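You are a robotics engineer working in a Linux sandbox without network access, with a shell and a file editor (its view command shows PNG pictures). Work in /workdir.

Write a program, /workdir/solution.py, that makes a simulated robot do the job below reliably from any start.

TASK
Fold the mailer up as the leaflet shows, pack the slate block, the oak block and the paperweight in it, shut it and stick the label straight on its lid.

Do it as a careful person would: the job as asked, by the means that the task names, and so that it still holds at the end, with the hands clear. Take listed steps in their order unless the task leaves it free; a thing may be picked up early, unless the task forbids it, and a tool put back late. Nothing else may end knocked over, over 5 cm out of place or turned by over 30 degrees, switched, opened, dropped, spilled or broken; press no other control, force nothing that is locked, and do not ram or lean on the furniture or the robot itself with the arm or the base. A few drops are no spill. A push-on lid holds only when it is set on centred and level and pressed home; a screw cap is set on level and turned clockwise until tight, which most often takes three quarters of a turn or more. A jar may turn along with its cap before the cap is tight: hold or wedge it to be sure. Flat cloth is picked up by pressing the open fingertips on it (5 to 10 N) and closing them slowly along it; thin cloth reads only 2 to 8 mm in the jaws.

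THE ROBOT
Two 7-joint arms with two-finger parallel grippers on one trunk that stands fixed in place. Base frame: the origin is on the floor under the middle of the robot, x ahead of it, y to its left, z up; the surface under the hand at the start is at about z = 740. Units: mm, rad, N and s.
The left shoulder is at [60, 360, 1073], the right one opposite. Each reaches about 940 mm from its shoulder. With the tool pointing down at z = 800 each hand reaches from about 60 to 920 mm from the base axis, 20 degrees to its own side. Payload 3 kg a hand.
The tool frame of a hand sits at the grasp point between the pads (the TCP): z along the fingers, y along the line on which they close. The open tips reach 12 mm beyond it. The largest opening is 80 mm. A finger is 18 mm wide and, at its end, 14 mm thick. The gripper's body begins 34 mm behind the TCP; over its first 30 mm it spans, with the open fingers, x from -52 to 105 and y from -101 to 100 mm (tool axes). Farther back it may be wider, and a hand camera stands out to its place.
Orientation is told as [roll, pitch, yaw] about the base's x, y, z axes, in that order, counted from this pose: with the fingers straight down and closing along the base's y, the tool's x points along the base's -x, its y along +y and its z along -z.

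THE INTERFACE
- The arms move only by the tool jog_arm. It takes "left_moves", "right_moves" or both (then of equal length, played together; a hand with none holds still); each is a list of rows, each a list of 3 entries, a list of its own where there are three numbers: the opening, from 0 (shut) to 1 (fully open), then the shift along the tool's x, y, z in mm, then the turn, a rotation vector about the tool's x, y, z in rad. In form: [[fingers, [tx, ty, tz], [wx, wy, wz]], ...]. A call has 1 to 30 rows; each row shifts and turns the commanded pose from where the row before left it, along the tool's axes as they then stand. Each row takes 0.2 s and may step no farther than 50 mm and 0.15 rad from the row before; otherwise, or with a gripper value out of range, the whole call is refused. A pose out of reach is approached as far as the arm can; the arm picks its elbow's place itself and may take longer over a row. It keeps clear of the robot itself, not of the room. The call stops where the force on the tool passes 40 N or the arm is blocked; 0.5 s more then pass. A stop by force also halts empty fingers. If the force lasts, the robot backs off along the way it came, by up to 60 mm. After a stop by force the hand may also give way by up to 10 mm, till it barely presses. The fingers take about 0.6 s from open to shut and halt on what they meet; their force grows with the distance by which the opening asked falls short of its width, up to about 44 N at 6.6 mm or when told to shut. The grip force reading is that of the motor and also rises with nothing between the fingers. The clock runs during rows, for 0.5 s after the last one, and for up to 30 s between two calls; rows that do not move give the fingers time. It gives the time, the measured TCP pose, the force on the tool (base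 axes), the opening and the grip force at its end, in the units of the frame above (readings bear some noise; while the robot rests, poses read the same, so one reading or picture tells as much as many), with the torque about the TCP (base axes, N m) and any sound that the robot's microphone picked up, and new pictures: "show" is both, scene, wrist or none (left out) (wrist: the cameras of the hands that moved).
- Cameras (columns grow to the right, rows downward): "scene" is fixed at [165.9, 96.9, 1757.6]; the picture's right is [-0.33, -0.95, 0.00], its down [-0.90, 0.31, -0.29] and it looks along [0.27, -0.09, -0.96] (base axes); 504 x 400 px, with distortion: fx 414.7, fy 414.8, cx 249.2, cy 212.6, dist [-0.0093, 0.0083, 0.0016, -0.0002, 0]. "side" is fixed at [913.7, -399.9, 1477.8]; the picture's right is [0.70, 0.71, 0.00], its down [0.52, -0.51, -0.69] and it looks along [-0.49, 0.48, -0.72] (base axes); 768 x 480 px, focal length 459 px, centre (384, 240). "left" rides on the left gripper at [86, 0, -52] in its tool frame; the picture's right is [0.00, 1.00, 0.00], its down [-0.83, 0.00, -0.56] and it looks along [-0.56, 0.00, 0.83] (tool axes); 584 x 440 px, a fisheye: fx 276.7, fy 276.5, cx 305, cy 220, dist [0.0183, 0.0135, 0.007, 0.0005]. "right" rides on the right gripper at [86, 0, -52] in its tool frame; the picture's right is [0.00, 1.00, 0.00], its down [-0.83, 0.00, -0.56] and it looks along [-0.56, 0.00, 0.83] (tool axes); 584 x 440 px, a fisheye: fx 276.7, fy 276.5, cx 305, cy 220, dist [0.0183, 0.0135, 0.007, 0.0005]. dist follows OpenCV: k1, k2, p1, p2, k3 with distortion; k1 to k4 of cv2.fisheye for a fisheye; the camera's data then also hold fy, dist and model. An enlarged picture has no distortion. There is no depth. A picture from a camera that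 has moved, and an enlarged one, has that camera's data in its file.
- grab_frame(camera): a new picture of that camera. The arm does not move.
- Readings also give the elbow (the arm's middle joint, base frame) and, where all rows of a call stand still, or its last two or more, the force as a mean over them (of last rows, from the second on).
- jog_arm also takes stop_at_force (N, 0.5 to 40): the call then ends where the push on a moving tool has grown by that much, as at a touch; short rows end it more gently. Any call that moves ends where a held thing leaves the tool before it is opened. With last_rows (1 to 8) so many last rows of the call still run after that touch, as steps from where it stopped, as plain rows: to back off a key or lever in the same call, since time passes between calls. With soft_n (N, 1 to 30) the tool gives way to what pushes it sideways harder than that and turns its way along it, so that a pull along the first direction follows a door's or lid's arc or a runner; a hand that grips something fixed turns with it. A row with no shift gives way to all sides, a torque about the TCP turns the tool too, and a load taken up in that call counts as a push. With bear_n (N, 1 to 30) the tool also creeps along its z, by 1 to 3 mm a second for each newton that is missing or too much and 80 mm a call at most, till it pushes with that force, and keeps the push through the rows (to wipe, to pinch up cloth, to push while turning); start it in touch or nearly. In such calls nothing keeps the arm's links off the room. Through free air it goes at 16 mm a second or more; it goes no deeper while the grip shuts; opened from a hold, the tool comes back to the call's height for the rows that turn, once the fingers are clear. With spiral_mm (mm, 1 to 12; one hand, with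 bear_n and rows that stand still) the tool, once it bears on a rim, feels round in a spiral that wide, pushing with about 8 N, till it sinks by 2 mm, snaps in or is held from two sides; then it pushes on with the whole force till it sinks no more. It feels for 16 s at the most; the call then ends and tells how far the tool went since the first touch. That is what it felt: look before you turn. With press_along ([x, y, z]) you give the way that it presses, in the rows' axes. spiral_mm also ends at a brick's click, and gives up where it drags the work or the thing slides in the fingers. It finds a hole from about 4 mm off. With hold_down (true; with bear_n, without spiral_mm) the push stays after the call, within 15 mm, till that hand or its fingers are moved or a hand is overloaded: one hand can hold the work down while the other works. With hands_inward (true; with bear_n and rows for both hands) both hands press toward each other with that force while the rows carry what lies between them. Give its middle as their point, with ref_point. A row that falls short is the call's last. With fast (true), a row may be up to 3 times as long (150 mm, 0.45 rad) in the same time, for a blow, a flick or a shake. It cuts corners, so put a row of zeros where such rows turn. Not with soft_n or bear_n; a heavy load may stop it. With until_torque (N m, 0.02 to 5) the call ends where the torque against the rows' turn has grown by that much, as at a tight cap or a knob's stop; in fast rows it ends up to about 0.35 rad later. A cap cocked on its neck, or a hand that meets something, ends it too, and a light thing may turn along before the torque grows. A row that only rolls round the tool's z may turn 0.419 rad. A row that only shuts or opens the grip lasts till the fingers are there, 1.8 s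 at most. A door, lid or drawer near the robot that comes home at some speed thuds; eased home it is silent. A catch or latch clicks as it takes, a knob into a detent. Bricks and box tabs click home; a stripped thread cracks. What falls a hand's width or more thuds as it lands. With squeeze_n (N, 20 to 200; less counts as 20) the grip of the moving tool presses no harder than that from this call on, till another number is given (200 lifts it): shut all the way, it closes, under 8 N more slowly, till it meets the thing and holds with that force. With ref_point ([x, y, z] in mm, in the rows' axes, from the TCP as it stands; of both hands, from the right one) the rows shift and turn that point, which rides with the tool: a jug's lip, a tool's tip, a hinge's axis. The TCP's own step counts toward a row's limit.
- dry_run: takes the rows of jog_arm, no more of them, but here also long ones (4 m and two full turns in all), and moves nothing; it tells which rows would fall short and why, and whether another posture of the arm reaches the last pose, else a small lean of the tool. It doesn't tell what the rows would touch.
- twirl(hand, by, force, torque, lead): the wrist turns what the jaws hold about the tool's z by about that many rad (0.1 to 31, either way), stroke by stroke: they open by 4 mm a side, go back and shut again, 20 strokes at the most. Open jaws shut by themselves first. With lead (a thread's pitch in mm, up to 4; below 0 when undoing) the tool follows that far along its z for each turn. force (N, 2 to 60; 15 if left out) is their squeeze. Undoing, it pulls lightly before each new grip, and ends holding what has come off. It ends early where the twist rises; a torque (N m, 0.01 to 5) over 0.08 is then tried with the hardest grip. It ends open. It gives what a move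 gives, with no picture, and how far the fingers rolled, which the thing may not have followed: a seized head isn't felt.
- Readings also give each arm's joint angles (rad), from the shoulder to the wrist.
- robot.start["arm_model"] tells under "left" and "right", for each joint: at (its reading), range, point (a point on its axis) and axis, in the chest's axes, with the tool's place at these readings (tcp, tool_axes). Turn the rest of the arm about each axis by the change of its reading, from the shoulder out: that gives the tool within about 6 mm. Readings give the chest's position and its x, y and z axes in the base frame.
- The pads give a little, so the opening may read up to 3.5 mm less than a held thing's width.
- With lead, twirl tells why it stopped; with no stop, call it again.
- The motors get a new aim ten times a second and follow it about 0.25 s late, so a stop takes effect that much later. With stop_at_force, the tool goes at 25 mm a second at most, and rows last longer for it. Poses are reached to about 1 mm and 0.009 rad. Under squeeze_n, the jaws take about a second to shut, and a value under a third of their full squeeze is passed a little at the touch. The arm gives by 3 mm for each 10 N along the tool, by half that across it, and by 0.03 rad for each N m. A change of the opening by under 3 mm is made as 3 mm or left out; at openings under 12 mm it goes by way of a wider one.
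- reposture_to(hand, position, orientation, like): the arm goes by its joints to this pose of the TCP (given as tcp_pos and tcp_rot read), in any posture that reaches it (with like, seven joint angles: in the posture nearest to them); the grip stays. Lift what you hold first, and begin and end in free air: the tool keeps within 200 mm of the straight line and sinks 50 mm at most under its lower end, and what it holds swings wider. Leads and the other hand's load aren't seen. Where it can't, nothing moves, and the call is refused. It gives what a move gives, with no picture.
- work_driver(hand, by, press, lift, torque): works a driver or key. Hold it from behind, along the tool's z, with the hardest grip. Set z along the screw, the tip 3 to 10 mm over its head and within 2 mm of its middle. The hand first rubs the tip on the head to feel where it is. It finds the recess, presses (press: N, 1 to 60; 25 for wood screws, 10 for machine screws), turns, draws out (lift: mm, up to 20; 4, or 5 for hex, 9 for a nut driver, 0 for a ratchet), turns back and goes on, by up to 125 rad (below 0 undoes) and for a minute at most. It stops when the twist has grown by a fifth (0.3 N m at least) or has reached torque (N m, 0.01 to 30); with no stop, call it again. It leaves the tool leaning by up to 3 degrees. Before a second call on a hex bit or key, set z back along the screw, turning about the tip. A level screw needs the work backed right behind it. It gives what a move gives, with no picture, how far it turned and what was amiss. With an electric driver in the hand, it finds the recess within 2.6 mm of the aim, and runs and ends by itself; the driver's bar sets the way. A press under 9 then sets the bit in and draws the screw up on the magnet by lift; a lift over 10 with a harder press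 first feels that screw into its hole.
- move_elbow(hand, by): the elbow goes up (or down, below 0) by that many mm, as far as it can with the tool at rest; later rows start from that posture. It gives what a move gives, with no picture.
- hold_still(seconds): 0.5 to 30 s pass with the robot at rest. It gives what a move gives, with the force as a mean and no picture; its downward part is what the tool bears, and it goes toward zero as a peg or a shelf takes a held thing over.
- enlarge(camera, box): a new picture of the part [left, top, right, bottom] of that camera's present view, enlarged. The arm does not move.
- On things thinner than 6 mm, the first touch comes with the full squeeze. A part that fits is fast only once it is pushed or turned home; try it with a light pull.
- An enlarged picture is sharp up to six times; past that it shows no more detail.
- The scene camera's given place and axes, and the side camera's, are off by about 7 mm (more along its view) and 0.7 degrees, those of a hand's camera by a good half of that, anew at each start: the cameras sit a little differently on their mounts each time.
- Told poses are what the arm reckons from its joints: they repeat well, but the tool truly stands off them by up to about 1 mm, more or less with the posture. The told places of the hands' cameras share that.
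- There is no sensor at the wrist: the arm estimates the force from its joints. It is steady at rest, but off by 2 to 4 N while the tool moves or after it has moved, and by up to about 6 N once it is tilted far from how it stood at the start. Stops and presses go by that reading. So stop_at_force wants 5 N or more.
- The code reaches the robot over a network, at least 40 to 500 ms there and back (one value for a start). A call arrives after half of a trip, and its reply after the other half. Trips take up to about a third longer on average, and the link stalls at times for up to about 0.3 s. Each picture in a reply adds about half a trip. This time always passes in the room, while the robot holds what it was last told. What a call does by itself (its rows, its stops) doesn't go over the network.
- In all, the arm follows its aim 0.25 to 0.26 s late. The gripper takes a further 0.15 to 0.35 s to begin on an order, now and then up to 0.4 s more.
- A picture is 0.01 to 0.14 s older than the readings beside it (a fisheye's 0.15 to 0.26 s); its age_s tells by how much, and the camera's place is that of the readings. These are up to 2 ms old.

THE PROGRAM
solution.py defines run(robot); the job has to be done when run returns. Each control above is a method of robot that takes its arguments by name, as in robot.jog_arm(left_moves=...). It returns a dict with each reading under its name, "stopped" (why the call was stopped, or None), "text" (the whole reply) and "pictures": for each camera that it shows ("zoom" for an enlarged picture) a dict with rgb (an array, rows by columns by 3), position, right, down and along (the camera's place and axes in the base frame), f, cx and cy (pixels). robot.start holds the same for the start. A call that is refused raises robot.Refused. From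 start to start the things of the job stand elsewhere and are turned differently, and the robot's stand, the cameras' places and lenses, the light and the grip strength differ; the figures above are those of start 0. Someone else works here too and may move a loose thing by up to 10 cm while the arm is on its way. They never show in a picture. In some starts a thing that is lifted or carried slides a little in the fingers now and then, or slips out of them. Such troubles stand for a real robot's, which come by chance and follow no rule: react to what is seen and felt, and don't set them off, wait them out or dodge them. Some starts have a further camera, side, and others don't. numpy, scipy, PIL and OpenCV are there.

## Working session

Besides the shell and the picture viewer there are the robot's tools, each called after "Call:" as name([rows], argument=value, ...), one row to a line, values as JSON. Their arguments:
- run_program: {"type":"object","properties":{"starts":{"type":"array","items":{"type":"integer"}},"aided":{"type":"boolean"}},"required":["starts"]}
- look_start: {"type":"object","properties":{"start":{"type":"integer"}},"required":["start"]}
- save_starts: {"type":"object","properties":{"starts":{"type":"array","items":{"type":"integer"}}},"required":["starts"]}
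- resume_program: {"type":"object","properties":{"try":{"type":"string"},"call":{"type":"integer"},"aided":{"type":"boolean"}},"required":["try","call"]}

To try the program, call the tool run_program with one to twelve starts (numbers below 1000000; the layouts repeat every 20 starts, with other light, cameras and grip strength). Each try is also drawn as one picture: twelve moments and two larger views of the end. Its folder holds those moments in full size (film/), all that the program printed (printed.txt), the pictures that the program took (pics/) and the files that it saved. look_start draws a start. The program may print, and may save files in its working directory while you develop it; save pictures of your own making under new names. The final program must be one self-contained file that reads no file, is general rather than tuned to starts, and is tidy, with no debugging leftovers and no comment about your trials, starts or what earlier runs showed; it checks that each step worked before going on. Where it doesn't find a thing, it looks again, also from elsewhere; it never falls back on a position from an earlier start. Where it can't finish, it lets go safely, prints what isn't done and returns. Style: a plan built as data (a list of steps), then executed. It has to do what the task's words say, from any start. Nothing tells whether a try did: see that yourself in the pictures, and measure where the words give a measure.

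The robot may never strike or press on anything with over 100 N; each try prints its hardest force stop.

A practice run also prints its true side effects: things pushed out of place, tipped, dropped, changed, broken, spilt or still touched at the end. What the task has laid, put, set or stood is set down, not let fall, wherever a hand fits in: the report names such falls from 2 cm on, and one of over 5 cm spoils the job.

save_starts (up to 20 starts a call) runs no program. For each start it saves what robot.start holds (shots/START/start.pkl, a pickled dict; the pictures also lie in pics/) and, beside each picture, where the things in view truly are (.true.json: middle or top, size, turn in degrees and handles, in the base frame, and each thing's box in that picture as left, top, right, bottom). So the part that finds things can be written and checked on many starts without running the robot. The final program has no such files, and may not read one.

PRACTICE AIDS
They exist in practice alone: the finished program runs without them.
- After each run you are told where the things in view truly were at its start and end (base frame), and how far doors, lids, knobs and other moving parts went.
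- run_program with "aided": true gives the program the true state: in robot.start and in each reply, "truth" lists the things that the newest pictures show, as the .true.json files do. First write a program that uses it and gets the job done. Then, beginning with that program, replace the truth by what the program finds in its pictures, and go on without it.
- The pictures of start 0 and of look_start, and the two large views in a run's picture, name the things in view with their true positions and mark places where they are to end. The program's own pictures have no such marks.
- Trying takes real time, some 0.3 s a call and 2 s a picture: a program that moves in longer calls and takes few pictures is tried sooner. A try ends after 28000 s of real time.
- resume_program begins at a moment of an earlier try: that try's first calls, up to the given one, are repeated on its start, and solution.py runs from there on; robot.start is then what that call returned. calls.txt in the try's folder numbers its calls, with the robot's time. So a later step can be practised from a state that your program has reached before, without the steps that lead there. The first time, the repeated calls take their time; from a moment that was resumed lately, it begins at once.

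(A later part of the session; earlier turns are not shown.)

```bash
cd /workdir; cat src/20_steps.py src/25_arms.py src/15_model.py
```

```text
# ================================================================ the steps that plans are made of

Within = namedtuple('Within', 'place')              # the poses of the next steps are in this frame
Aloof = namedtuple('Aloof', 'place load')           # the same, while the hands and their load (balls) keep off the mailer
Reach = namedtuple('Reach', 'hand pose height')     # up to that height, across in a chosen posture, and down
Move = namedtuple('Move', 'paths speed options')    # {hand: poses} in step, at `speed` mm a row
Touch = namedtuple('Touch', 'hand pose')            # feels for the height of what lies under the pose
Press = namedtuple('Press', 'hand force')           # after a Touch, pushes with this force vector
Wait = namedtuple('Wait', 'seconds')
Call = namedtuple('Call', 'function')               # function(job) senses, corrects or raises Setback
PutBack = namedtuple('PutBack', 'hand steps')       # from here on, how this hand sets its load down after a setback
Expect = namedtuple('Expect', 'world')              # the work is over, and this is what it should have led to


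def move(hand, poses, speed, **options):
    return Move({hand: poses if isinstance(poses, list) else [poses]}, speed, options)


def note(**facts):
    """A step that records something about the world which the pictures would not show."""
    return Call(lambda job: setattr(job, 'world', replace(job.world, **facts)))


def raised_to(pose, height):
    return vec(*pose[0][:2], max(pose[0][2], TABLE + height)), pose[1], pose[2]


def in_step(now, paths, length, angle):
    """Cuts the paths of one hand or both into rows: a list of {hand: pose}."""
    rows, now = [], {hand: now[hand] for hand in paths}
    for i in range(max(map(len, paths.values()))):
        goals = {hand: path[min(i, len(path) - 1)] for hand, path in paths.items()}
        count = max(max(np.linalg.norm(goal[0] - now[hand][0]) / length, np.linalg.norm(twist(now[hand], goal)) / angle)
                    for hand, goal in goals.items())
        count = max(1, int(np.ceil(count - 1e-6)))
        rows += [{hand: part_way(now[hand], goal, share) for hand, goal in goals.items()} for share in np.arange(1, count + 1) / count]
        now = goals
    return rows


class Rehearsal:
    """Plays steps on the model of the arms. Chooses the posture in which each Reach arrives, and
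    tells the least margin (mm) that is then kept to the room, the other arm and the joints' ends."""

    ENOUGH = 45.

    def __init__(self, steps, aims):
        self.frames, self.legs = [dict(aims)], [[hand, None, 0] for hand in HANDS]
        self.loads, place, now = {}, Within(BASE), dict(aims)
        for index, step in enumerate(steps):
            first = len(self.frames)
            if isinstance(step, (Within, Aloof)):
                place = step
            elif isinstance(step, Move):
                self.play(now, {hand: [place.place.pose(pose) for pose in path] for hand, path in step.paths.items()})
            elif isinstance(step, Touch):
                self.play(now, {step.hand: [place.place.pose(step.pose)]})
            elif isinstance(step, Reach):
                goal = place.place.pose(step.pose)
                self.play(now, {step.hand: [raised_to(now[step.hand], step.height)]})
                self.frames.append(dict(now))
                now[step.hand], first = raised_to(goal, step.height), len(self.frames)
                self.legs.append([step.hand, index, first])
                self.frames.append(dict(now))
                self.play(now, {step.hand: [goal]})
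            if isinstance(place, Aloof):
                self.loads.update({id(pose): place.load for frame in self.frames[first:] for pose in frame.values()})
        self.frames.append(dict(now))

    def play(self, now, paths):
        for row in in_step(now, paths, 50, .2):
            now.update(row)
            last = self.frames[-1]
            if any(np.linalg.norm(now[h][0] - last[h][0]) > 22 or abs(now[h][1] - last[h][1]).max() > .1 for h in row):
                self.frames.append(dict(now))

    def hand_balls(self):
        """Balls that cover all the room which the hands take up on their way, and which of them are to keep off the mailer."""
        poses = {id(pose): pose for hand, index, first in self.legs if index is not None for pose in self.poses_of(hand, first)}
        swept = []
        for key, (p, R, opening) in poses.items():
            balls = np.vstack([*self.loads.get(key, ()), Linkage.SHOULDERS, Linkage.HAND])
            balls[FINGERS, 1] *= (opening / 2 + 7) / 47
            swept.append(np.c_[p + balls[:, :3] @ R.T, balls[:, 3]])
        return np.vstack(swept), np.repeat([key in self.loads for key in poses], list(map(len, swept)))

    def poses_of(self, hand, first):
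        end = min([start for h, _, start in self.legs if h == hand and start > first] + [len(self.frames)])
        return [frame[hand] for frame in self.frames[first:end]]

    @staticmethod
    def own_margin(linkage, q, boxes, cloud, with_hand=False):
        balls = linkage.balls(q.reshape(-1, 7)).reshape(*q.shape[:-1], -1, 4)
        outer = balls[..., FOREARM.start:, :] if with_hand else balls[..., FOREARM, :]
        cramped = (q[..., 3] > 2.65) & (-linkage.handedness * q[..., 4] > 1.1)      # the controller then wants more room
        wrist = balls[..., FOREARM.stop - 5:, :]
        margins = [200 * linkage.slack(q), clearance(outer, boxes), cloud_clearance(outer, cloud),
                   clearance(balls[..., ELBOW, :], boxes) - 22,     # the controller puts the elbow only roughly where it is asked
                   (outer[..., 2] - outer[..., 3]).min(-1) - TABLE, gap(balls[..., UPPER_ARM, :], wrist) - 20,
                   np.where(cramped, gap(balls[..., PILLAR, :], wrist) - 90, np.inf)]
        return np.min(margins, (0, 1)), balls

    def try_leg(self, linkage, starts, poses, boxes, cloud):
        """The best few of these postures: their margins, and their joints and balls at each pose."""
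        q, track, strain, last = starts, [], np.zeros(len(starts)), None
        for pose in poses:
            if pose is not last:
                after, miss = linkage.follow(q, *pose[:2])
                strain = np.maximum(strain, np.maximum(abs(after - q).max(1) / .7, miss / 25))
                q, last = after, pose
                track.append(q)
        margins, balls = self.own_margin(linkage, np.array(track), boxes, cloud)
        agility = linkage.agility(np.vstack(track)).reshape(len(track), -1).min(0)
        margins = np.min([margins, 80 * (1 - strain), 300 * (agility - .07)], 0)
        times = np.cumsum([a is not b for a, b in zip(poses, [None] + poses)]) - 1
        best = np.argsort(abs(starts - linkage.rest)[:, :6].sum(1) - np.minimum(margins, self.ENOUGH))[:12]
        return margins[best], np.array(track)[times][:, best], balls[times][:, best]

    def choose(self, linkages, joints, boxes, cloud, at_least=-np.inf):
        """Returns the margin, and the posture for each Reach by its place in the list of steps."""
        options, balls = [], {hand: np.zeros((len(self.frames), HAND.start + len(Linkage.HAND), 4)) for hand in HANDS}
        for hand, index, first in self.legs:
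            poses, linkage = self.poses_of(hand, first), linkages[hand]
            starts = joints[hand][None] if index is None else linkage.postures(*poses[0][:2], joints[hand])
            if not len(starts):
                return -999., None
            options.append(self.try_leg(linkage, starts, poses, boxes, cloud))
            if index is not None and options[-1][0].max() < at_least:
                return options[-1][0].max(), None
            balls[hand][first:first + len(poses)] = options[-1][2][:, 0]
        for _ in range(2):
            least, postures, now = np.inf, {}, dict(joints)
            for (hand, index, first), (margins, track, swept) in zip(self.legs, options):
                other = balls[HANDS[hand == 'left']][first:first + len(track), None]
                margins, effort = np.minimum(margins, gap_between_arms(swept, other).min(0) - 15), 0
                if index is not None:
                    way = linkages[hand].way(now[hand], track[0], 10)
                    free, passing = self.own_margin(linkages[hand], way[1:-1], boxes, cloud, with_hand=True)
                    astray = linkages[hand].wander(way)[0]
                    margins = np.min([margins, free, gap(passing, other[:1]).min(0) - 15, (300 - astray) / 2], 0)
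                    effort = abs(track[0] - now[hand]).sum(1) + abs(track[0] - linkages[hand].rest)[:, :6].sum(1)
                best = np.argmax(np.minimum(margins, self.ENOUGH) - effort)
                postures[index], now[hand] = track[0, best], track[-1, best]
                balls[hand][first:first + len(track)] = swept[:, best]
                if index is not None or len(track) > 1 and abs(track[-1] - track[0]).max() > .3:
                    least = min(least, margins[best])
        return least, postures


# ================================================================ moving the arms

class Arms:
    """Moves the hands through poses given in the base frame, and keeps the latest readings."""

    def __init__(self, robot):
        self.robot, self.last = robot, robot.start
        self.aim = {hand: (*self.pose(hand), FULL if self.width(hand) > 78 else self.width(hand)) for hand in HANDS}
        self.heard = ''

    def pose(self, hand):
        return vec(*self.last[hand + '_tcp_pos']), Rotation.from_euler('xyz', self.last[hand + '_tcp_rot']).as_matrix() @ DOWN

    def push(self, hand):
        return -vec(*self.last[hand + '_wrist_force'])

    def width(self, hand):
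        return self.last[hand + '_gripper_width']

    def holds(self, hand):
        return self.aim[hand][2] == 0 and self.width(hand) > .8

    def joints(self):
        return {hand: vec(*self.last[hand + '_joint angles']) for hand in HANDS}

    def call(self, name, **arguments):
        try:
            self.last = {**self.last, **getattr(self.robot, name)(**arguments)}
        except self.robot.Refused as refusal:
            raise Setback(f'{name} was refused: {refusal}')
        self.heard += ' '.join(line for line in self.last['text'].split('\n') if 'heard' in line)

    def take_pose_as_aim(self, *hands):
        for hand in hands:
            self.aim[hand] = (*self.pose(hand), self.aim[hand][2])

    def go(self, paths, speed=45., turn=.145, **options):
        """Plays the paths. Returns whether a touch that was asked for ended them."""
        rows = in_step(self.aim, paths, speed, turn)
        while rows:
            moves = {hand + '_moves': [] for hand in paths}
            for row in rows[:30]:
                for hand, (p, R, opening) in row.items():
                    start, axes, _ = self.aim[hand]
                    moves[hand + '_moves'].append([float(np.clip(opening / FULL, 0, 1)), (axes.T @ (p - start)).tolist(),
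                                                   Rotation.from_matrix(axes.T @ R).as_rotvec().tolist()])
                self.aim.update(row)
            self.call('jog_arm', **moves, **options)
            stop = self.last['stopped']
            if stop or 'out of reach' in self.last['text']:
                self.take_pose_as_aim(*paths)
                if stop and 'as much as was asked' in stop:
                    return True
                if not stop or 'left the tool' not in stop:
                    raise Setback(stop or 'a pose was out of reach')
                if not all(path[-1][2] == 0 for path in paths.values()):
                    return self.go({hand: path[-1:] for hand, path in paths.items()}, speed, turn, **options)
                raise Mishap('the jaws lost what they held')
            rows = rows[30:]
        return False

    def swing(self, hand, pose, posture):
        """Goes by the joints to a pose in free air."""
        angles = Rotation.from_matrix(pose[1] @ DOWN).as_euler('xyz')
        self.call('reposture_to', hand=hand, position=pose[0].tolist(), orientation=angles.tolist(), like=posture.tolist())
        if self.last['stopped'] or np.linalg.norm(self.pose(hand)[0] - pose[0]) > 5:
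            self.take_pose_as_aim(hand)
            raise Setback(self.last['stopped'] or 'a pose was not reached')
        self.aim[hand] = (*pose[:2], self.aim[hand][2])


# ================================================================ a model of the arms and the room

class Linkage:
    """Kinematics of one arm, for many postures (rows of joint angles) at a time."""

    # Balls that cover the hand, in the tool's frame: x, y, z and radius.
    HAND = np.array([(0, 0, z, 46) for z in (-245, -210, -175, -140)]
                    + [(0, y, -62, 28) for y in np.linspace(-75, 75, 7)]
                    + [(93, 0, -60, 20), (74, 0, -73, 14), (54, 0, -87, 14), (-32, 0, -62, 22)]
                    + [(0, y, z, 14) for y in (-47, 47) for z in (-2, -22)], float)
    SHOULDERS = np.array([(0, y, -88, 34) for y in (-72, -40, 40, 72)], float)

    def __init__(self, start, hand):
        model, chest = start['arm_model'][hand], vec(*start['chest position'])
        self.at, self.range = np.array(model['at']), np.array(model['range'])
        self.points = np.array(model['point']) + chest
        self.axes = np.array([unit(axis) for axis in model['axis']])
        self.crosses = [cross_matrix(axis) for axis in self.axes]
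        self.tcp, self.tool = np.array(model['tcp']) + chest, np.array(model['tool_axes']).T
        self.handedness = 1 if hand == 'right' else -1
        self.rest = vec(0, -.3, 0, 2.55, 0, .87, 0)
        self.seeds = np.random.default_rng(0).uniform([-2, -1.2, -2.4, 1.2, -2, 0, -3], [2, 1.2, 2.4, 2.8, 2, 2.4, 1.5], (70, 7))

    def forward(self, q):
        R, t = np.tile(np.eye(3), (len(q), 1, 1)), np.zeros((len(q), 3))
        points, axes = np.empty((2, len(q), 7, 3))
        sines, cosines = np.sin(q - self.at)[:, :, None, None], np.cos(q - self.at)[:, :, None, None]
        for i, K in enumerate(self.crosses):
            points[:, i], axes[:, i] = R @ self.points[i] + t, R @ self.axes[i]
            R = R @ (np.eye(3) + sines[:, i] * K + (1 - cosines[:, i]) * (K @ K))
            t = points[:, i] - R @ self.points[i]
        return R @ self.tcp + t, R @ self.tool, points, axes

    def tool_pose(self, posture):
        tcp, tool = self.forward(posture[None])[:2]
        return tcp[0], tool[0]

    @staticmethod
    def jacobian(tcp, points, axes):
        return np.concatenate([np.cross(axes, tcp[:, None] - points) / 300, axes], 2)

    def agility(self, q):
        """How far the postures are from singular ones, near which the arm may swing unforeseeably."""
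        tcp, _, points, axes = self.forward(q)
        J = self.jacobian(tcp, points, axes)
        return np.sqrt(abs(np.linalg.eigvalsh(J.transpose(0, 2, 1) @ J)[:, 0]))

    def follow(self, q, p, R, rounds=2):
        """The postures after the least change that takes the tool to a pose, and how far they miss it."""
        for _ in range(rounds):
            tcp, tool, points, axes = self.forward(q)
            error = np.c_[(p - tcp) / 300, Rotation.from_matrix(R @ tool.transpose(0, 2, 1)).as_rotvec()]
            J = self.jacobian(tcp, points, axes)
            change = (J @ np.linalg.solve(J.transpose(0, 2, 1) @ J + 1e-3 * np.eye(6), error[:, :, None]))[:, :, 0]
            q = q + change / np.maximum(1, abs(change).max(1, keepdims=True) / .5)
        return q, 300 * np.linalg.norm(error, axis=1)

    def postures(self, p, R, known):
        """Postures of many kinds that reach a pose, the one next to `known` first."""
        q = np.vstack([known, self.rest, self.seeds])
        for _ in range(18):
            q, miss = self.follow(np.clip(q, *self.range.T), p, R, 1)
        found = []
        for candidate in q[(miss < 2) & (self.slack(q) > .05)]:
            if all(abs(candidate - other).max() > .25 for other in found):
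                found.append(candidate)
        return np.array(found).reshape(-1, 7)

    def slack(self, q):
        """How far the joints are from their ends, and the elbow from being straight (rad)."""
        return np.minimum(np.minimum(q - self.range[:, 0], self.range[:, 1] - q).min(-1), q[..., 3] - .55)

    def way(self, start, ends, count):
        """Postures on the ways from one to each of several others: straight in the joints, but with the tool kept up."""
        q = np.linspace(start, ends, count).reshape(-1, 7)
        lowest = np.tile(np.minimum(self.forward(ends)[0][:, 2], self.tool_pose(start)[0][2]), count)
        for _ in range(2):
            tcp, _, points, axes = self.forward(q)
            rise = np.cross(axes, tcp[:, None] - points)[..., 2]
            q = q + rise * (np.maximum(lowest - tcp[:, 2], 0) / (rise ** 2).sum(1))[:, None]
        return q.reshape(count, -1, 7)

    def wander(self, way):
        """How far the tool strays from the straight line on a way through postures, and how far it sinks below its ends."""
        tcps = self.forward(way.reshape(-1, 7))[0].reshape(*way.shape[:-1], 3)
        astray = np.linalg.norm(tcps - np.linspace(tcps[0], tcps[-1], len(tcps)), axis=-1).max(0)
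        return astray, np.minimum(tcps[0], tcps[-1])[..., 2] - tcps[..., 2].min(0)

    def stations(self, start, end):
        """Postures on the way between two, so close together that the controller takes no other way."""
        for count in range(1, 7):
            stops = self.way(start, end[None], count + 1)[:, 0]
            astray, sink = self.wander(np.linspace(stops[:-1], stops[1:], 9))
            if astray.max() < 130 and sink.max() < 25 and abs(end - start).max() < 1.3 * count:
                break
        return stops[1:-1]

    def balls(self, q):
        """Balls (x, y, z, radius) that cover the arm: 7 on its pillar and upper arm, 17 on the forearm, then the hand."""
        tcp, tool, points, axes = self.forward(q)
        shoulder, elbow, wrist, hub = points[:, 1], points[:, 3], points[:, 4], self.handedness * axes[:, 5]
        back = axes[:, 4] * np.sign((axes[:, 4] * (elbow - wrist)).sum(1, keepdims=True))
        rods = [(shoulder - 280 * Z, shoulder, 75, 4), (.7 * shoulder + .3 * points[:, 2], points[:, 2], 62, 3),
                (elbow - 55 * axes[:, 3], elbow + 55 * axes[:, 3], 58, 3), (wrist + 210 * back, elbow, 60, 4),
                (wrist + 90 * hub + 30 * back, wrist + 50 * hub + 200 * back, 36, 5),
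                (wrist, wrist + 80 * hub, 52, 3), (wrist, tcp - 207 * tool[:, :, 2], 48, 2)]
        centres = [np.linspace(a, b, count, axis=1) for a, b, _, count in rods]
        centres.append(tcp[:, None] + self.HAND[:, :3] @ tool.transpose(0, 2, 1))
        radii = np.r_[np.repeat([rod[2] for rod in rods], [rod[3] for rod in rods]), self.HAND[:, 3]]
        return np.dstack([np.concatenate(centres, 1), np.broadcast_to(radii, (len(q), len(radii)))])


PILLAR, UPPER_ARM, ELBOW, FOREARM, ARM = slice(0, 4), slice(0, 7), slice(6, 10), slice(7, 24), slice(0, 24)
HAND, FINGERS = slice(24, None), slice(-4, None)


def as_balls(points):
    return np.c_[points, np.zeros(len(points))]


def gap(a, b):
    """The least gap between two sets of balls, for each posture."""
    a, b = (np.float32(balls - (500, 0, 900, 0)) for balls in (a, b))
    p, q = a[..., :3], np.swapaxes(b[..., :3], -1, -2)
    squares = (p * p).sum(-1, keepdims=True) + (q * q).sum(-2, keepdims=True) - 2 * p @ q
    return (np.sqrt(abs(squares)) - a[..., :, None, 3] - b[..., None, :, 3]).min((-1, -2))


def gap_between_arms(a, b):
    """How near the hands come to each other at the work is settled by the poses, so it counts only high above it."""
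    aloft = np.maximum(a[..., FINGERS, 2].mean(-1), b[..., FINGERS, 2].mean(-1)) > TABLE + 290
    hands = np.where(aloft, gap(a[..., HAND, :], b[..., HAND, :]) + 10, np.inf)
    return np.min([gap(a[..., ARM, :], b), gap(a[..., HAND, :], b[..., ARM, :]), hands], 0)


def clearance(balls, boxes):
    """The least gap between balls and upright boxes (place, lower corner, upper corner)."""
    least = np.full(balls.shape[:-2], 999.)
    for place, lower, upper in boxes:
        local = place.local(balls[..., :3])
        beyond = np.maximum(np.subtract(lower, local), local - upper)
        outside = np.linalg.norm(np.maximum(beyond, 0), axis=-1) + np.minimum(beyond.max(-1), 0)
        least = np.minimum(least, (outside - balls[..., 3]).min(-1))
    return least


def cloud_clearance(balls, cloud):
    gaps = np.full(balls.shape[:-1], 999.)
    near = np.linalg.norm(np.maximum(np.maximum(cloud.mins - balls[..., :3], balls[..., :3] - cloud.maxes), 0), axis=-1) < 130
    gaps[near] = cloud.query(balls[near][:, :3])[0] - balls[near][:, 3]
    return gaps.min(-1)
```

```bash
cd /workdir; cat src/10_geo.py
```

```text
from collections import Counter, namedtuple
from contextlib import suppress
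from copy import copy
from dataclasses import dataclass, replace
from functools import partial
from itertools import product

import cv2
import numpy as np
from scipy.optimize import least_squares
from scipy.spatial import cKDTree
from scipy.spatial.transform import Rotation

X, Y, Z = np.eye(3)
HANDS = ('left', 'right')
TABLE = 740.
FULL = 80.                      # the jaws' largest opening
DOWN = np.diag([-1., 1., -1.])  # the tool's axes at zero roll, pitch and yaw


class Setback(Exception):
    """A step did not do what it was meant to do."""


class Mishap(Setback):
    """A setback that says nothing against the way that was tried: a thing slipped or was moved."""


# ================================================================ geometry
# Lengths are in mm and angles in degrees. A pose is (position, tool axes, opening of the jaws).

def vec(*v):
    return np.array(v, float)


def unit(v):
    return np.asarray(v, float) / np.linalg.norm(v)


def cross_matrix(v):
    return np.array([[0, -v[2], v[1]], [v[2], 0, -v[0]], [-v[1], v[0], 0]])


def rot(axis, degrees):
    K, angle = cross_matrix(unit(axis)), np.radians(degrees)
    return np.eye(3) + np.sin(angle) * K + (1 - np.cos(angle)) * K @ K


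def wrapped(angle, period=360):
    return (angle + period / 2) % period - period / 2


def level_grid(xs, ys, z):
    return np.stack(np.broadcast_arrays(xs[:, None], ys[None], np.float64(TABLE + z)), -1)


def attitude(camera, lean=0., towards=0.):
    """Tool axes of a hand that points down with its camera at the bearing `camera`, and then has
    its wrist leant by `lean` towards the bearing `towards` (counted from x to y)."""
    return rot(rot(Z, towards) @ Y, lean) @ rot(Z, camera + 180) @ DOWN


def shifted(pose, x=0., y=0., z=0.):
    return pose[0] + vec(x, y, z), pose[1], pose[2]


def backed(pose, distance):
    return pose[0] - distance * pose[1][:, 2], pose[1], pose[2]


def opened(pose, opening):
    return pose[0], pose[1], opening


def twist(start, goal):
    return Rotation.from_matrix(start[1].T @ goal[1]).as_rotvec()


def part_way(start, goal, share):
    return start[0] + share * (goal[0] - start[0]), start[1] @ Rotation.from_rotvec(share * twist(start, goal)).as_matrix(), goal[2]


def mirrored(pose):
    return pose[0] * (-1, 1, 1), np.diag([-1, 1, 1]) @ pose[1] @ np.diag([1, -1, 1]), pose[2]


class Place:
    """Where a thing stands on the table. With side = -1, poses in its frame are mirrored in x."""

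    def __init__(self, x, y, yaw, side=1, lean=0):
        self.x, self.y, self.yaw, self.side = x, y, yaw, side
        self.origin, self.axes = vec(x, y, TABLE), rot(Z, yaw) @ rot(X, -lean) * (side, 1, 1)

    def seen_from(self, side):
        return Place(self.x, self.y, self.yaw, side)

    def points(self, local):
        return self.origin + np.asarray(local) @ self.axes.T

    def local(self, points):
        return (np.asarray(points) - self.origin) @ self.axes

    def pose(self, local):
        return self.points(local[0]), self.axes @ local[1] * (1, self.side, 1), local[2]

    def local_pose(self, pose):
        return self.local(pose[0]), self.axes.T @ pose[1] * (1, self.side, 1), pose[2]

    def towards(self, other, share):
        return Place(self.x + share * (other.x - self.x), self.y + share * (other.y - self.y),
                     self.yaw + share * self.turn_to(other), self.side)

    def distance(self, other):
        return np.hypot(other.x - self.x, other.y - self.y)

    def turn_to(self, other, period=360):
        return wrapped(other.yaw - self.yaw, period)


BASE = Place(0, 0, 0)


# ---------------------------------------------------------------- the fingers

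def finger_towards(R, direction):
    return 1 if R[:, 1] @ direction > 0 else -1


def support(R, points, push):
    """How far ahead, along `push`, the foremost of these points of the tool lies."""
    return (np.array(points, float) @ R.T @ push).max() * push


def tip_at(point, push, R, opening=0., finger=0):
    """The pose whose fingertip (+1 or -1; 0 for both) pushes on a face at `point`."""
    ys = (finger * opening / 2, finger * (opening / 2 + 14)) if finger else (-opening / 2 - 14, opening / 2 + 14)
    corners = np.array([(x, y, 12.) for x in (-8.7, 8.7) for y in ys])
    middle = corners.mean(0)
    return point - support(R, corners - middle, push) - R @ middle, R, opening


# ---------------------------------------------------------------- the mailer
# Its frame: x along the long walls, y towards the lid, z up from the table.

BOARD = 3.
FRONT_EDGE, LID_EDGE, TUCK_EDGE, FLAP_EDGE = -118.3, 218., 280., 232.5


def make_panels():
    """name: (parent, a point on the crease, the crease's axis, the outline on the flat blank)"""
    def whole(*half):
        return list(half) + [(-x, y) for x, y in half[::-1]]

    panels = {
        'floor': (None, (0, 0), X, whole((93.3, -51.5), (93.3, 51.5))),
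        'front': ('floor', (0, -51.5), -X, whole((90, -51.5), (90, -118.3), (11, -118.3), (9, -112.5), (4, -108.3))),
        'back': ('floor', (0, 51.5), X, whole((90, 51.5), (90, 118.3))),
        'lid': ('back', (0, 118.3), X, whole((82, 118.3), (82, 218))),
        'tuck': ('lid', (0, 218), X, whole((77.5, 218), (77.5, 260), (74, 270), (62, 279), (53, 280))),
    }
    ear = [(90, 54.7), (132.5, 54.7), (137.5, 59.5), (137.5, 100), (112, 115), (90, 115.5)]
    wing = [(82, 121), (96, 126), (108, 132), (119, 141), (130, 153), (140, 165.5), (140, 192), (82, 213)]
    for s in (1, -1):
        for name, parent, crease, outline in (
                ('front ear', 'front', 90, [(x, -y) for x, y in ear]),
                ('back ear', 'back', 90, ear),
                ('outer', 'floor', 93.3, [(93.3, -53), (160.3, -53), (160.3, 53), (93.3, 53)]),
                ('rim', ('outer', s), 160.3, [(160.3, -50), (167.1, -50), (167.1, 50), (160.3, 50)]),
                ('inner', ('rim', s), 167.1, [(167.1, -48.5), (232.5, -45.3), (232.5, 45.3), (167.1, 48.5)]),
                ('wing', 'lid', 82, wing)):
            panels[name, s] = (parent, (s * crease, 0), -s * Y, [(s * x, y) for x, y in outline])
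    return panels


PANELS = make_panels()


def panel_frame(name, angles):
    """(R, t) that takes points of the flat blank on this panel to where they are once folded."""
    parent, point, axis, _ = PANELS[name]
    if parent is None:
        return np.eye(3), np.zeros(3)
    R, t = panel_frame(parent, angles)
    if not angles.get(name):
        return R, t
    turn, pivot = rot(axis, angles[name]), vec(*point, BOARD / 2)
    return R @ turn, t + R @ (pivot - turn @ pivot)


def on_panel(name, angles, x, y, z=0.):
    R, t = panel_frame(name, angles)
    return t + R @ vec(x, y, z)


def panel_normal(name, angles):
    return panel_frame(name, angles)[0][:, 2]


def along_outline(outline, spacing):
    corners = np.array(outline, float)
    return np.vstack([np.linspace(a, b, 1 + int(np.linalg.norm(b - a) / spacing), endpoint=False)
                      for a, b in zip(corners, np.roll(corners, -1, 0))])


def mailer_points(angles):
    """A coarse cloud of points on the mailer, in its own frame."""
    clouds = []
    for name, (_, _, _, outline) in PANELS.items():
        R, t = panel_frame(name, angles)
        flat = along_outline(outline, 35)
        flat = np.vstack([flat, (flat[::2] + flat.mean(0)) / 2])
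        clouds.append(np.c_[flat, np.full(len(flat), BOARD / 2)] @ R.T + t)
    return np.vstack(clouds)


def mirrored_angles(angles, side):
    return {(name[0], name[1] * side) if isinstance(name, tuple) else name: angle for name, angle in angles.items()}


# ---------------------------------------------------------------- the other things

BLOCKS = {'slate block': (70, 34, 16), 'oak block': (56, 44, 16), 'paperweight': (52, 40, 18)}
LABEL_WIDTH, LABEL_LENGTH, FEEDER_TOP = 60., 85., 75.
TABLE_WIDTH, LEAFLET_LEAN = 890., 27.


def rectangle(length, width):
    return np.array([(1, 1), (-1, 1), (-1, -1), (1, -1)]) * (length / 2, width / 2)


def block_box(name, place):
    length, width, height = BLOCKS[name]
    return place, (-length / 2, -width / 2, 0), (length / 2, width / 2, height)


@dataclass
class World:
    """What is known of the table and of the things on it."""
    mailer: Place
    angles: dict        # how far each panel is folded
    blocks: dict        # the places of those that are not yet packed
    feeder: Place       # of the label on it, whose free end points along -y
    edge: float         # x of the table's near edge
    bench: float        # y of the table's right edge, beside the bench
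    leaflet: Place      # of the middle of its foot, in the plane of the leaning sheet
    latched: tuple = ()     # the ends at which a tab has clicked home
    filled: float = 0.      # how much of the mailer's floor is seen to be covered (mm²)
    peeled: tuple = None    # while the label is carried: the hand, and the side and the slew of its grip
    label: Place = None     # once it lies on the lid
    pressed: bool = False   # whether the label has been pressed on

    def folded(self, angles):
        return replace(self, angles={**self.angles, **angles})

    def with_latched(self, end):
        square = {(panel, end): 90 for panel in ('front ear', 'back ear', 'outer', 'rim', 'inner')}
        return replace(self.folded({**square, 'front': 89, 'back': 89}), latched=tuple({*self.latched, end}))

    def locked(self, end):
        return end in self.latched and self.angles['outer', end] > 75

    def is_fast(self, hinge):
        """Whether a locked side wall holds this hinge."""
        if isinstance(hinge, tuple):
            return hinge[0] != 'wing' and hinge[1] in self.latched
        return hinge in ('front', 'back') and bool(self.latched)

    def carries_label(self, hand):
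        return bool(self.peeled) and self.peeled[0] == hand

    def is_in_mailer(self, place):
        return len(self.latched) == 2 and (abs(self.mailer.local(place.origin)[:2]) < (90, 50)).all()

    def fixtures(self):
        """Boxes round the wall, the bench and what stands on it, the leaflet, the feeder, the robot's stand and its mast."""
        far = 2000
        return [(BASE, (-far, self.bench + TABLE_WIDTH, -far), (far, far, far)),
                (BASE, (self.edge - 20, -far, -far), (far, self.bench - 22, 125)),
                (BASE, (self.edge + 380, -far, 0), (far, self.bench - 30, 240)),
                (self.leaflet, (-235, -12, 0), (235, 200, 315)),
                (self.feeder, (-60, -18, 0), (60, 100, FEEDER_TOP)),
                (BASE, (-far, -far, -far), (165, far, 15)),
                (BASE, (-190, -20, -far), (-150, 20, far))]
```

```bash
cd /workdir; ls runs | tail -20; cat tmp/lg.sh; ls runs/112_start220 | head -30; tail -30 runs/112_start220/log.txt | cut -c1-400
```

```text
110_start209
110_start211
110_start213
110_start214
110_start215
110_start216
110_start219
111_start209
112_start209
112_start220
112_start221
112_start223
112_start224
112_start227
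112_start229
112_start230
112_start232
112_start234
112_start237
112_start238
#!/bin/bash
# lg.sh run [from to [width]]
f=$(ls -d /workdir/runs/$1*/log.txt | head -1)
if [ -z "$2" ]; then grep -E ' > |SETBACK|DEVI|^END|^STOPPED' $f | sed 's/stopped in row//; s/the force on the tool passed its limit/FORCE/; s/(the readings.*//' | cut -c1-170
else awk -v a=$2 -v b=$3 '$1+0>=a && $1+0<=b && /^  [0-9]/' $f | sed 's/ jog_//; s/the force on the tool passed its limit/FORCE/; s/(the readings.*//' | cut -c1-${4:-170}; fi
log.txt
looks.pkl
pics
printed.txt
solution.py
w104.pkl
w125.pkl
w141.pkl
w189.pkl
w203.pkl
w21.pkl
w239.pkl
w264.pkl
w301.pkl
w315.pkl
w352.pkl
w374.pkl
w401.pkl
w424.pkl
w445.pkl
w466.pkl
w488.pkl
w51.pkl
w516.pkl
w537.pkl
w564.pkl
w588.pkl
w602.pkl
w639.pkl
w680.pkl
  665 20P jog_ t=1423 [L=91 B=90 K=88 F=90 rLw=88 rI=88] m[446, 31, 741],-88,0 l[0,3,-2]w0 r[0,1,-10]w16@[18.7,36.1,85.1]
  666 22M jog_ t=1424 [L=91 B=91 K=88 F=90 rLw=88 rI=88] m[446, 31, 741],-88,0 l[1,4,-1]w16@[14.8,-28.9,99.3] r[0,1,-9]w16
  667 23M jog_ t=1428 [L=91 B=91 F=90 K=88 rLw=88 rI=88] m[446, 31, 741],-88,0 l[1,1,-2]w16@[14.7,-64.6,99.8] r[0,1,-8]w16
  668 24M jog_ t=1430 [L=91 B=91 rLw=88 rI=88 K=88 F=90] m[446, 31, 741],-88,0 l[0,2,-2]w16@[15.6,-132.8,163.0] r[0,1,-8]w16
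  669 25M jog_ t=1432 SLOW124 [L=91 B=91 rLw=88 rI=88 K=88 F=90] m[446, 31, 741],-88,0 l[0,2,-1]w16 r[0,1,-1]w16@[18.7,35.4,98.8]
  670 26M jog_ t=1434 SLOW152 [F=90 K=88 B=91 L=91 rLw=88 rI=88] m[446, 31, 741],-88,0 l[0,2,-1]w16 r[-1,2,0]w16@[54.7,112.2,170.4]
  671 29R jog_ t=1436 SLOW143 [B=91 L=91 rLw=88 rI=88 lT=93 lBe=90] m[446, 31, 741],-88,0 l[-1,3,0]w16@[15.2,-133.5,300.0] r[0,0,-1]w16
  672 29R repo t=1438 SLOW213 [B=91 L=91 rLw=88 rI=88 lT=93 lBe=90] m[446, 31, 741],-88,0 l[2,3,1]w16 r[-1,2,-1]w16
  673 29R repo t=1440 SLOW211 [B=91 L=91 rLw=88 rI=88 lT=93 lBe=90] m[446, 31, 741],-88,0 l[2,1,0]w16 r[0,1,-3]w16
  674 29R jog_ t=1442 SLOW204 [B=91 L=91 rLw=88 rI=88 lT=93 lBe=90] m[446, 31, 741],-88,0 l[2,1,0]w80@[-289.1,-5.9,320.0] r[1,1,-2]w16
  675 30R jog_ t=1443 SLOW124 [L=91 B=91 rLw=88 rI=88 lT=93 lLw=89] m[446, 31, 741],-88,0 l[2,1,0]w80 r[0,2,0]w16@[54.8,111.5,300.3]
  676 30R repo t=1446 SLOW279 [rT=92 lLw=89 lI=86] m[446, 31, 741],-88,0 l[2,1,0]w80 r[0,1,-2]w16
  677 30R jog_ t=1448 SLOW206 [rT=92 lLw=89 lI=86] m[446, 31, 741],-88,0 l[2,1,0]w80 r[1,1,0]w80@[320.2,-27.3,320.4]
   look 37 {} feeder (547,407,-72) filled 4793 label (446,18,-88) {'s': '(439,83,2)', 'o': '(440,43,-178)', 'p': '(442,-7,2)', 'l': '(445,18,-88)'}
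680 t=1448 (447,31,-88) [F=89 B=89 L=91 K=90 rI=90 rLw=88 lI=90 lLw=88] > press the label down  l,-90 m=25 (1r 0s)
  681 1R REFUSED reposture_to was refused: the controller broke the call off; the robot may have moved
  682 1R repo t=1457 SLOW139 [rT=92 lLw=89 lI=86] m[446, 31, 741],-88,0 l[2,2,0]w80 r[0,0,-2]w80
   SETBACK call 682 step 1R: reposture_to was refused: the controller broke the call off; the robot may have moved
   look 38 {} feeder (547,407,-72) filled 4798 label (446,18,-88) {'s': '(439,83,2)', 'o': '(440,43,-178)', 'p': '(442,-7,2)', 'l': '(445,18,-88)'}
685 t=1457 (447,32,-88) [F=89 B=89 L=91 K=90 rI=90 rLw=88 lI=90 lLw=88] > press the label down  r,-90 m=25 (2r 0s)
  686 1R REFUSED reposture_to was refused: the controller broke the call off; the robot may have moved
  687 1R repo t=1466 SLOW181 [rT=92 lLw=89 lI=86] m[446, 31, 741],-88,0 l[2,1,-1]w80 r[0,3,-2]w80
   SETBACK call 687 step 1R: reposture_to was refused: the controller broke the call off; the robot may have moved
   look 39 {} feeder (547,407,-72) filled 4805 label (446,18,-88) {'s': '(439,83,2)', 'o': '(440,43,-178)', 'p': '(442,-7,2)', 'l': '(445,18,-88)'}
690 t=1466 (446,31,-88) [F=89 B=89 L=91 K=90 rI=90 rLw=88 lI=90 lLw=88] > press the label down  l,-65 m=25 (3r 0s)
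  691 1R REFUSED reposture_to was refused: the controller broke the call off; the robot may have moved
  692 1R repo t=1474 SLOW105 [rT=92 lLw=89 lI=86] m[446, 31, 741],-88,0 l[2,3,-2]w80 r[0,1,-2]w80
   SETBACK call 692 step 1R: reposture_to was refused: the controller broke the call off; the robot may have moved
   look 40 {} feeder (547,407,-72) filled 4800 label (446,18,-88) {'s': '(439,83,2)', 'o': '(440,43,-178)', 'p': '(442,-7,2)', 'l': '(445,18,-88)'}
695 t=1474 (446,31,-88) [F=89 B=89 L=91 K=90 rI=90 rLw=88 lI=90 lLw=88] > press the label down  r,-65 m=25 (4r 1s)
```

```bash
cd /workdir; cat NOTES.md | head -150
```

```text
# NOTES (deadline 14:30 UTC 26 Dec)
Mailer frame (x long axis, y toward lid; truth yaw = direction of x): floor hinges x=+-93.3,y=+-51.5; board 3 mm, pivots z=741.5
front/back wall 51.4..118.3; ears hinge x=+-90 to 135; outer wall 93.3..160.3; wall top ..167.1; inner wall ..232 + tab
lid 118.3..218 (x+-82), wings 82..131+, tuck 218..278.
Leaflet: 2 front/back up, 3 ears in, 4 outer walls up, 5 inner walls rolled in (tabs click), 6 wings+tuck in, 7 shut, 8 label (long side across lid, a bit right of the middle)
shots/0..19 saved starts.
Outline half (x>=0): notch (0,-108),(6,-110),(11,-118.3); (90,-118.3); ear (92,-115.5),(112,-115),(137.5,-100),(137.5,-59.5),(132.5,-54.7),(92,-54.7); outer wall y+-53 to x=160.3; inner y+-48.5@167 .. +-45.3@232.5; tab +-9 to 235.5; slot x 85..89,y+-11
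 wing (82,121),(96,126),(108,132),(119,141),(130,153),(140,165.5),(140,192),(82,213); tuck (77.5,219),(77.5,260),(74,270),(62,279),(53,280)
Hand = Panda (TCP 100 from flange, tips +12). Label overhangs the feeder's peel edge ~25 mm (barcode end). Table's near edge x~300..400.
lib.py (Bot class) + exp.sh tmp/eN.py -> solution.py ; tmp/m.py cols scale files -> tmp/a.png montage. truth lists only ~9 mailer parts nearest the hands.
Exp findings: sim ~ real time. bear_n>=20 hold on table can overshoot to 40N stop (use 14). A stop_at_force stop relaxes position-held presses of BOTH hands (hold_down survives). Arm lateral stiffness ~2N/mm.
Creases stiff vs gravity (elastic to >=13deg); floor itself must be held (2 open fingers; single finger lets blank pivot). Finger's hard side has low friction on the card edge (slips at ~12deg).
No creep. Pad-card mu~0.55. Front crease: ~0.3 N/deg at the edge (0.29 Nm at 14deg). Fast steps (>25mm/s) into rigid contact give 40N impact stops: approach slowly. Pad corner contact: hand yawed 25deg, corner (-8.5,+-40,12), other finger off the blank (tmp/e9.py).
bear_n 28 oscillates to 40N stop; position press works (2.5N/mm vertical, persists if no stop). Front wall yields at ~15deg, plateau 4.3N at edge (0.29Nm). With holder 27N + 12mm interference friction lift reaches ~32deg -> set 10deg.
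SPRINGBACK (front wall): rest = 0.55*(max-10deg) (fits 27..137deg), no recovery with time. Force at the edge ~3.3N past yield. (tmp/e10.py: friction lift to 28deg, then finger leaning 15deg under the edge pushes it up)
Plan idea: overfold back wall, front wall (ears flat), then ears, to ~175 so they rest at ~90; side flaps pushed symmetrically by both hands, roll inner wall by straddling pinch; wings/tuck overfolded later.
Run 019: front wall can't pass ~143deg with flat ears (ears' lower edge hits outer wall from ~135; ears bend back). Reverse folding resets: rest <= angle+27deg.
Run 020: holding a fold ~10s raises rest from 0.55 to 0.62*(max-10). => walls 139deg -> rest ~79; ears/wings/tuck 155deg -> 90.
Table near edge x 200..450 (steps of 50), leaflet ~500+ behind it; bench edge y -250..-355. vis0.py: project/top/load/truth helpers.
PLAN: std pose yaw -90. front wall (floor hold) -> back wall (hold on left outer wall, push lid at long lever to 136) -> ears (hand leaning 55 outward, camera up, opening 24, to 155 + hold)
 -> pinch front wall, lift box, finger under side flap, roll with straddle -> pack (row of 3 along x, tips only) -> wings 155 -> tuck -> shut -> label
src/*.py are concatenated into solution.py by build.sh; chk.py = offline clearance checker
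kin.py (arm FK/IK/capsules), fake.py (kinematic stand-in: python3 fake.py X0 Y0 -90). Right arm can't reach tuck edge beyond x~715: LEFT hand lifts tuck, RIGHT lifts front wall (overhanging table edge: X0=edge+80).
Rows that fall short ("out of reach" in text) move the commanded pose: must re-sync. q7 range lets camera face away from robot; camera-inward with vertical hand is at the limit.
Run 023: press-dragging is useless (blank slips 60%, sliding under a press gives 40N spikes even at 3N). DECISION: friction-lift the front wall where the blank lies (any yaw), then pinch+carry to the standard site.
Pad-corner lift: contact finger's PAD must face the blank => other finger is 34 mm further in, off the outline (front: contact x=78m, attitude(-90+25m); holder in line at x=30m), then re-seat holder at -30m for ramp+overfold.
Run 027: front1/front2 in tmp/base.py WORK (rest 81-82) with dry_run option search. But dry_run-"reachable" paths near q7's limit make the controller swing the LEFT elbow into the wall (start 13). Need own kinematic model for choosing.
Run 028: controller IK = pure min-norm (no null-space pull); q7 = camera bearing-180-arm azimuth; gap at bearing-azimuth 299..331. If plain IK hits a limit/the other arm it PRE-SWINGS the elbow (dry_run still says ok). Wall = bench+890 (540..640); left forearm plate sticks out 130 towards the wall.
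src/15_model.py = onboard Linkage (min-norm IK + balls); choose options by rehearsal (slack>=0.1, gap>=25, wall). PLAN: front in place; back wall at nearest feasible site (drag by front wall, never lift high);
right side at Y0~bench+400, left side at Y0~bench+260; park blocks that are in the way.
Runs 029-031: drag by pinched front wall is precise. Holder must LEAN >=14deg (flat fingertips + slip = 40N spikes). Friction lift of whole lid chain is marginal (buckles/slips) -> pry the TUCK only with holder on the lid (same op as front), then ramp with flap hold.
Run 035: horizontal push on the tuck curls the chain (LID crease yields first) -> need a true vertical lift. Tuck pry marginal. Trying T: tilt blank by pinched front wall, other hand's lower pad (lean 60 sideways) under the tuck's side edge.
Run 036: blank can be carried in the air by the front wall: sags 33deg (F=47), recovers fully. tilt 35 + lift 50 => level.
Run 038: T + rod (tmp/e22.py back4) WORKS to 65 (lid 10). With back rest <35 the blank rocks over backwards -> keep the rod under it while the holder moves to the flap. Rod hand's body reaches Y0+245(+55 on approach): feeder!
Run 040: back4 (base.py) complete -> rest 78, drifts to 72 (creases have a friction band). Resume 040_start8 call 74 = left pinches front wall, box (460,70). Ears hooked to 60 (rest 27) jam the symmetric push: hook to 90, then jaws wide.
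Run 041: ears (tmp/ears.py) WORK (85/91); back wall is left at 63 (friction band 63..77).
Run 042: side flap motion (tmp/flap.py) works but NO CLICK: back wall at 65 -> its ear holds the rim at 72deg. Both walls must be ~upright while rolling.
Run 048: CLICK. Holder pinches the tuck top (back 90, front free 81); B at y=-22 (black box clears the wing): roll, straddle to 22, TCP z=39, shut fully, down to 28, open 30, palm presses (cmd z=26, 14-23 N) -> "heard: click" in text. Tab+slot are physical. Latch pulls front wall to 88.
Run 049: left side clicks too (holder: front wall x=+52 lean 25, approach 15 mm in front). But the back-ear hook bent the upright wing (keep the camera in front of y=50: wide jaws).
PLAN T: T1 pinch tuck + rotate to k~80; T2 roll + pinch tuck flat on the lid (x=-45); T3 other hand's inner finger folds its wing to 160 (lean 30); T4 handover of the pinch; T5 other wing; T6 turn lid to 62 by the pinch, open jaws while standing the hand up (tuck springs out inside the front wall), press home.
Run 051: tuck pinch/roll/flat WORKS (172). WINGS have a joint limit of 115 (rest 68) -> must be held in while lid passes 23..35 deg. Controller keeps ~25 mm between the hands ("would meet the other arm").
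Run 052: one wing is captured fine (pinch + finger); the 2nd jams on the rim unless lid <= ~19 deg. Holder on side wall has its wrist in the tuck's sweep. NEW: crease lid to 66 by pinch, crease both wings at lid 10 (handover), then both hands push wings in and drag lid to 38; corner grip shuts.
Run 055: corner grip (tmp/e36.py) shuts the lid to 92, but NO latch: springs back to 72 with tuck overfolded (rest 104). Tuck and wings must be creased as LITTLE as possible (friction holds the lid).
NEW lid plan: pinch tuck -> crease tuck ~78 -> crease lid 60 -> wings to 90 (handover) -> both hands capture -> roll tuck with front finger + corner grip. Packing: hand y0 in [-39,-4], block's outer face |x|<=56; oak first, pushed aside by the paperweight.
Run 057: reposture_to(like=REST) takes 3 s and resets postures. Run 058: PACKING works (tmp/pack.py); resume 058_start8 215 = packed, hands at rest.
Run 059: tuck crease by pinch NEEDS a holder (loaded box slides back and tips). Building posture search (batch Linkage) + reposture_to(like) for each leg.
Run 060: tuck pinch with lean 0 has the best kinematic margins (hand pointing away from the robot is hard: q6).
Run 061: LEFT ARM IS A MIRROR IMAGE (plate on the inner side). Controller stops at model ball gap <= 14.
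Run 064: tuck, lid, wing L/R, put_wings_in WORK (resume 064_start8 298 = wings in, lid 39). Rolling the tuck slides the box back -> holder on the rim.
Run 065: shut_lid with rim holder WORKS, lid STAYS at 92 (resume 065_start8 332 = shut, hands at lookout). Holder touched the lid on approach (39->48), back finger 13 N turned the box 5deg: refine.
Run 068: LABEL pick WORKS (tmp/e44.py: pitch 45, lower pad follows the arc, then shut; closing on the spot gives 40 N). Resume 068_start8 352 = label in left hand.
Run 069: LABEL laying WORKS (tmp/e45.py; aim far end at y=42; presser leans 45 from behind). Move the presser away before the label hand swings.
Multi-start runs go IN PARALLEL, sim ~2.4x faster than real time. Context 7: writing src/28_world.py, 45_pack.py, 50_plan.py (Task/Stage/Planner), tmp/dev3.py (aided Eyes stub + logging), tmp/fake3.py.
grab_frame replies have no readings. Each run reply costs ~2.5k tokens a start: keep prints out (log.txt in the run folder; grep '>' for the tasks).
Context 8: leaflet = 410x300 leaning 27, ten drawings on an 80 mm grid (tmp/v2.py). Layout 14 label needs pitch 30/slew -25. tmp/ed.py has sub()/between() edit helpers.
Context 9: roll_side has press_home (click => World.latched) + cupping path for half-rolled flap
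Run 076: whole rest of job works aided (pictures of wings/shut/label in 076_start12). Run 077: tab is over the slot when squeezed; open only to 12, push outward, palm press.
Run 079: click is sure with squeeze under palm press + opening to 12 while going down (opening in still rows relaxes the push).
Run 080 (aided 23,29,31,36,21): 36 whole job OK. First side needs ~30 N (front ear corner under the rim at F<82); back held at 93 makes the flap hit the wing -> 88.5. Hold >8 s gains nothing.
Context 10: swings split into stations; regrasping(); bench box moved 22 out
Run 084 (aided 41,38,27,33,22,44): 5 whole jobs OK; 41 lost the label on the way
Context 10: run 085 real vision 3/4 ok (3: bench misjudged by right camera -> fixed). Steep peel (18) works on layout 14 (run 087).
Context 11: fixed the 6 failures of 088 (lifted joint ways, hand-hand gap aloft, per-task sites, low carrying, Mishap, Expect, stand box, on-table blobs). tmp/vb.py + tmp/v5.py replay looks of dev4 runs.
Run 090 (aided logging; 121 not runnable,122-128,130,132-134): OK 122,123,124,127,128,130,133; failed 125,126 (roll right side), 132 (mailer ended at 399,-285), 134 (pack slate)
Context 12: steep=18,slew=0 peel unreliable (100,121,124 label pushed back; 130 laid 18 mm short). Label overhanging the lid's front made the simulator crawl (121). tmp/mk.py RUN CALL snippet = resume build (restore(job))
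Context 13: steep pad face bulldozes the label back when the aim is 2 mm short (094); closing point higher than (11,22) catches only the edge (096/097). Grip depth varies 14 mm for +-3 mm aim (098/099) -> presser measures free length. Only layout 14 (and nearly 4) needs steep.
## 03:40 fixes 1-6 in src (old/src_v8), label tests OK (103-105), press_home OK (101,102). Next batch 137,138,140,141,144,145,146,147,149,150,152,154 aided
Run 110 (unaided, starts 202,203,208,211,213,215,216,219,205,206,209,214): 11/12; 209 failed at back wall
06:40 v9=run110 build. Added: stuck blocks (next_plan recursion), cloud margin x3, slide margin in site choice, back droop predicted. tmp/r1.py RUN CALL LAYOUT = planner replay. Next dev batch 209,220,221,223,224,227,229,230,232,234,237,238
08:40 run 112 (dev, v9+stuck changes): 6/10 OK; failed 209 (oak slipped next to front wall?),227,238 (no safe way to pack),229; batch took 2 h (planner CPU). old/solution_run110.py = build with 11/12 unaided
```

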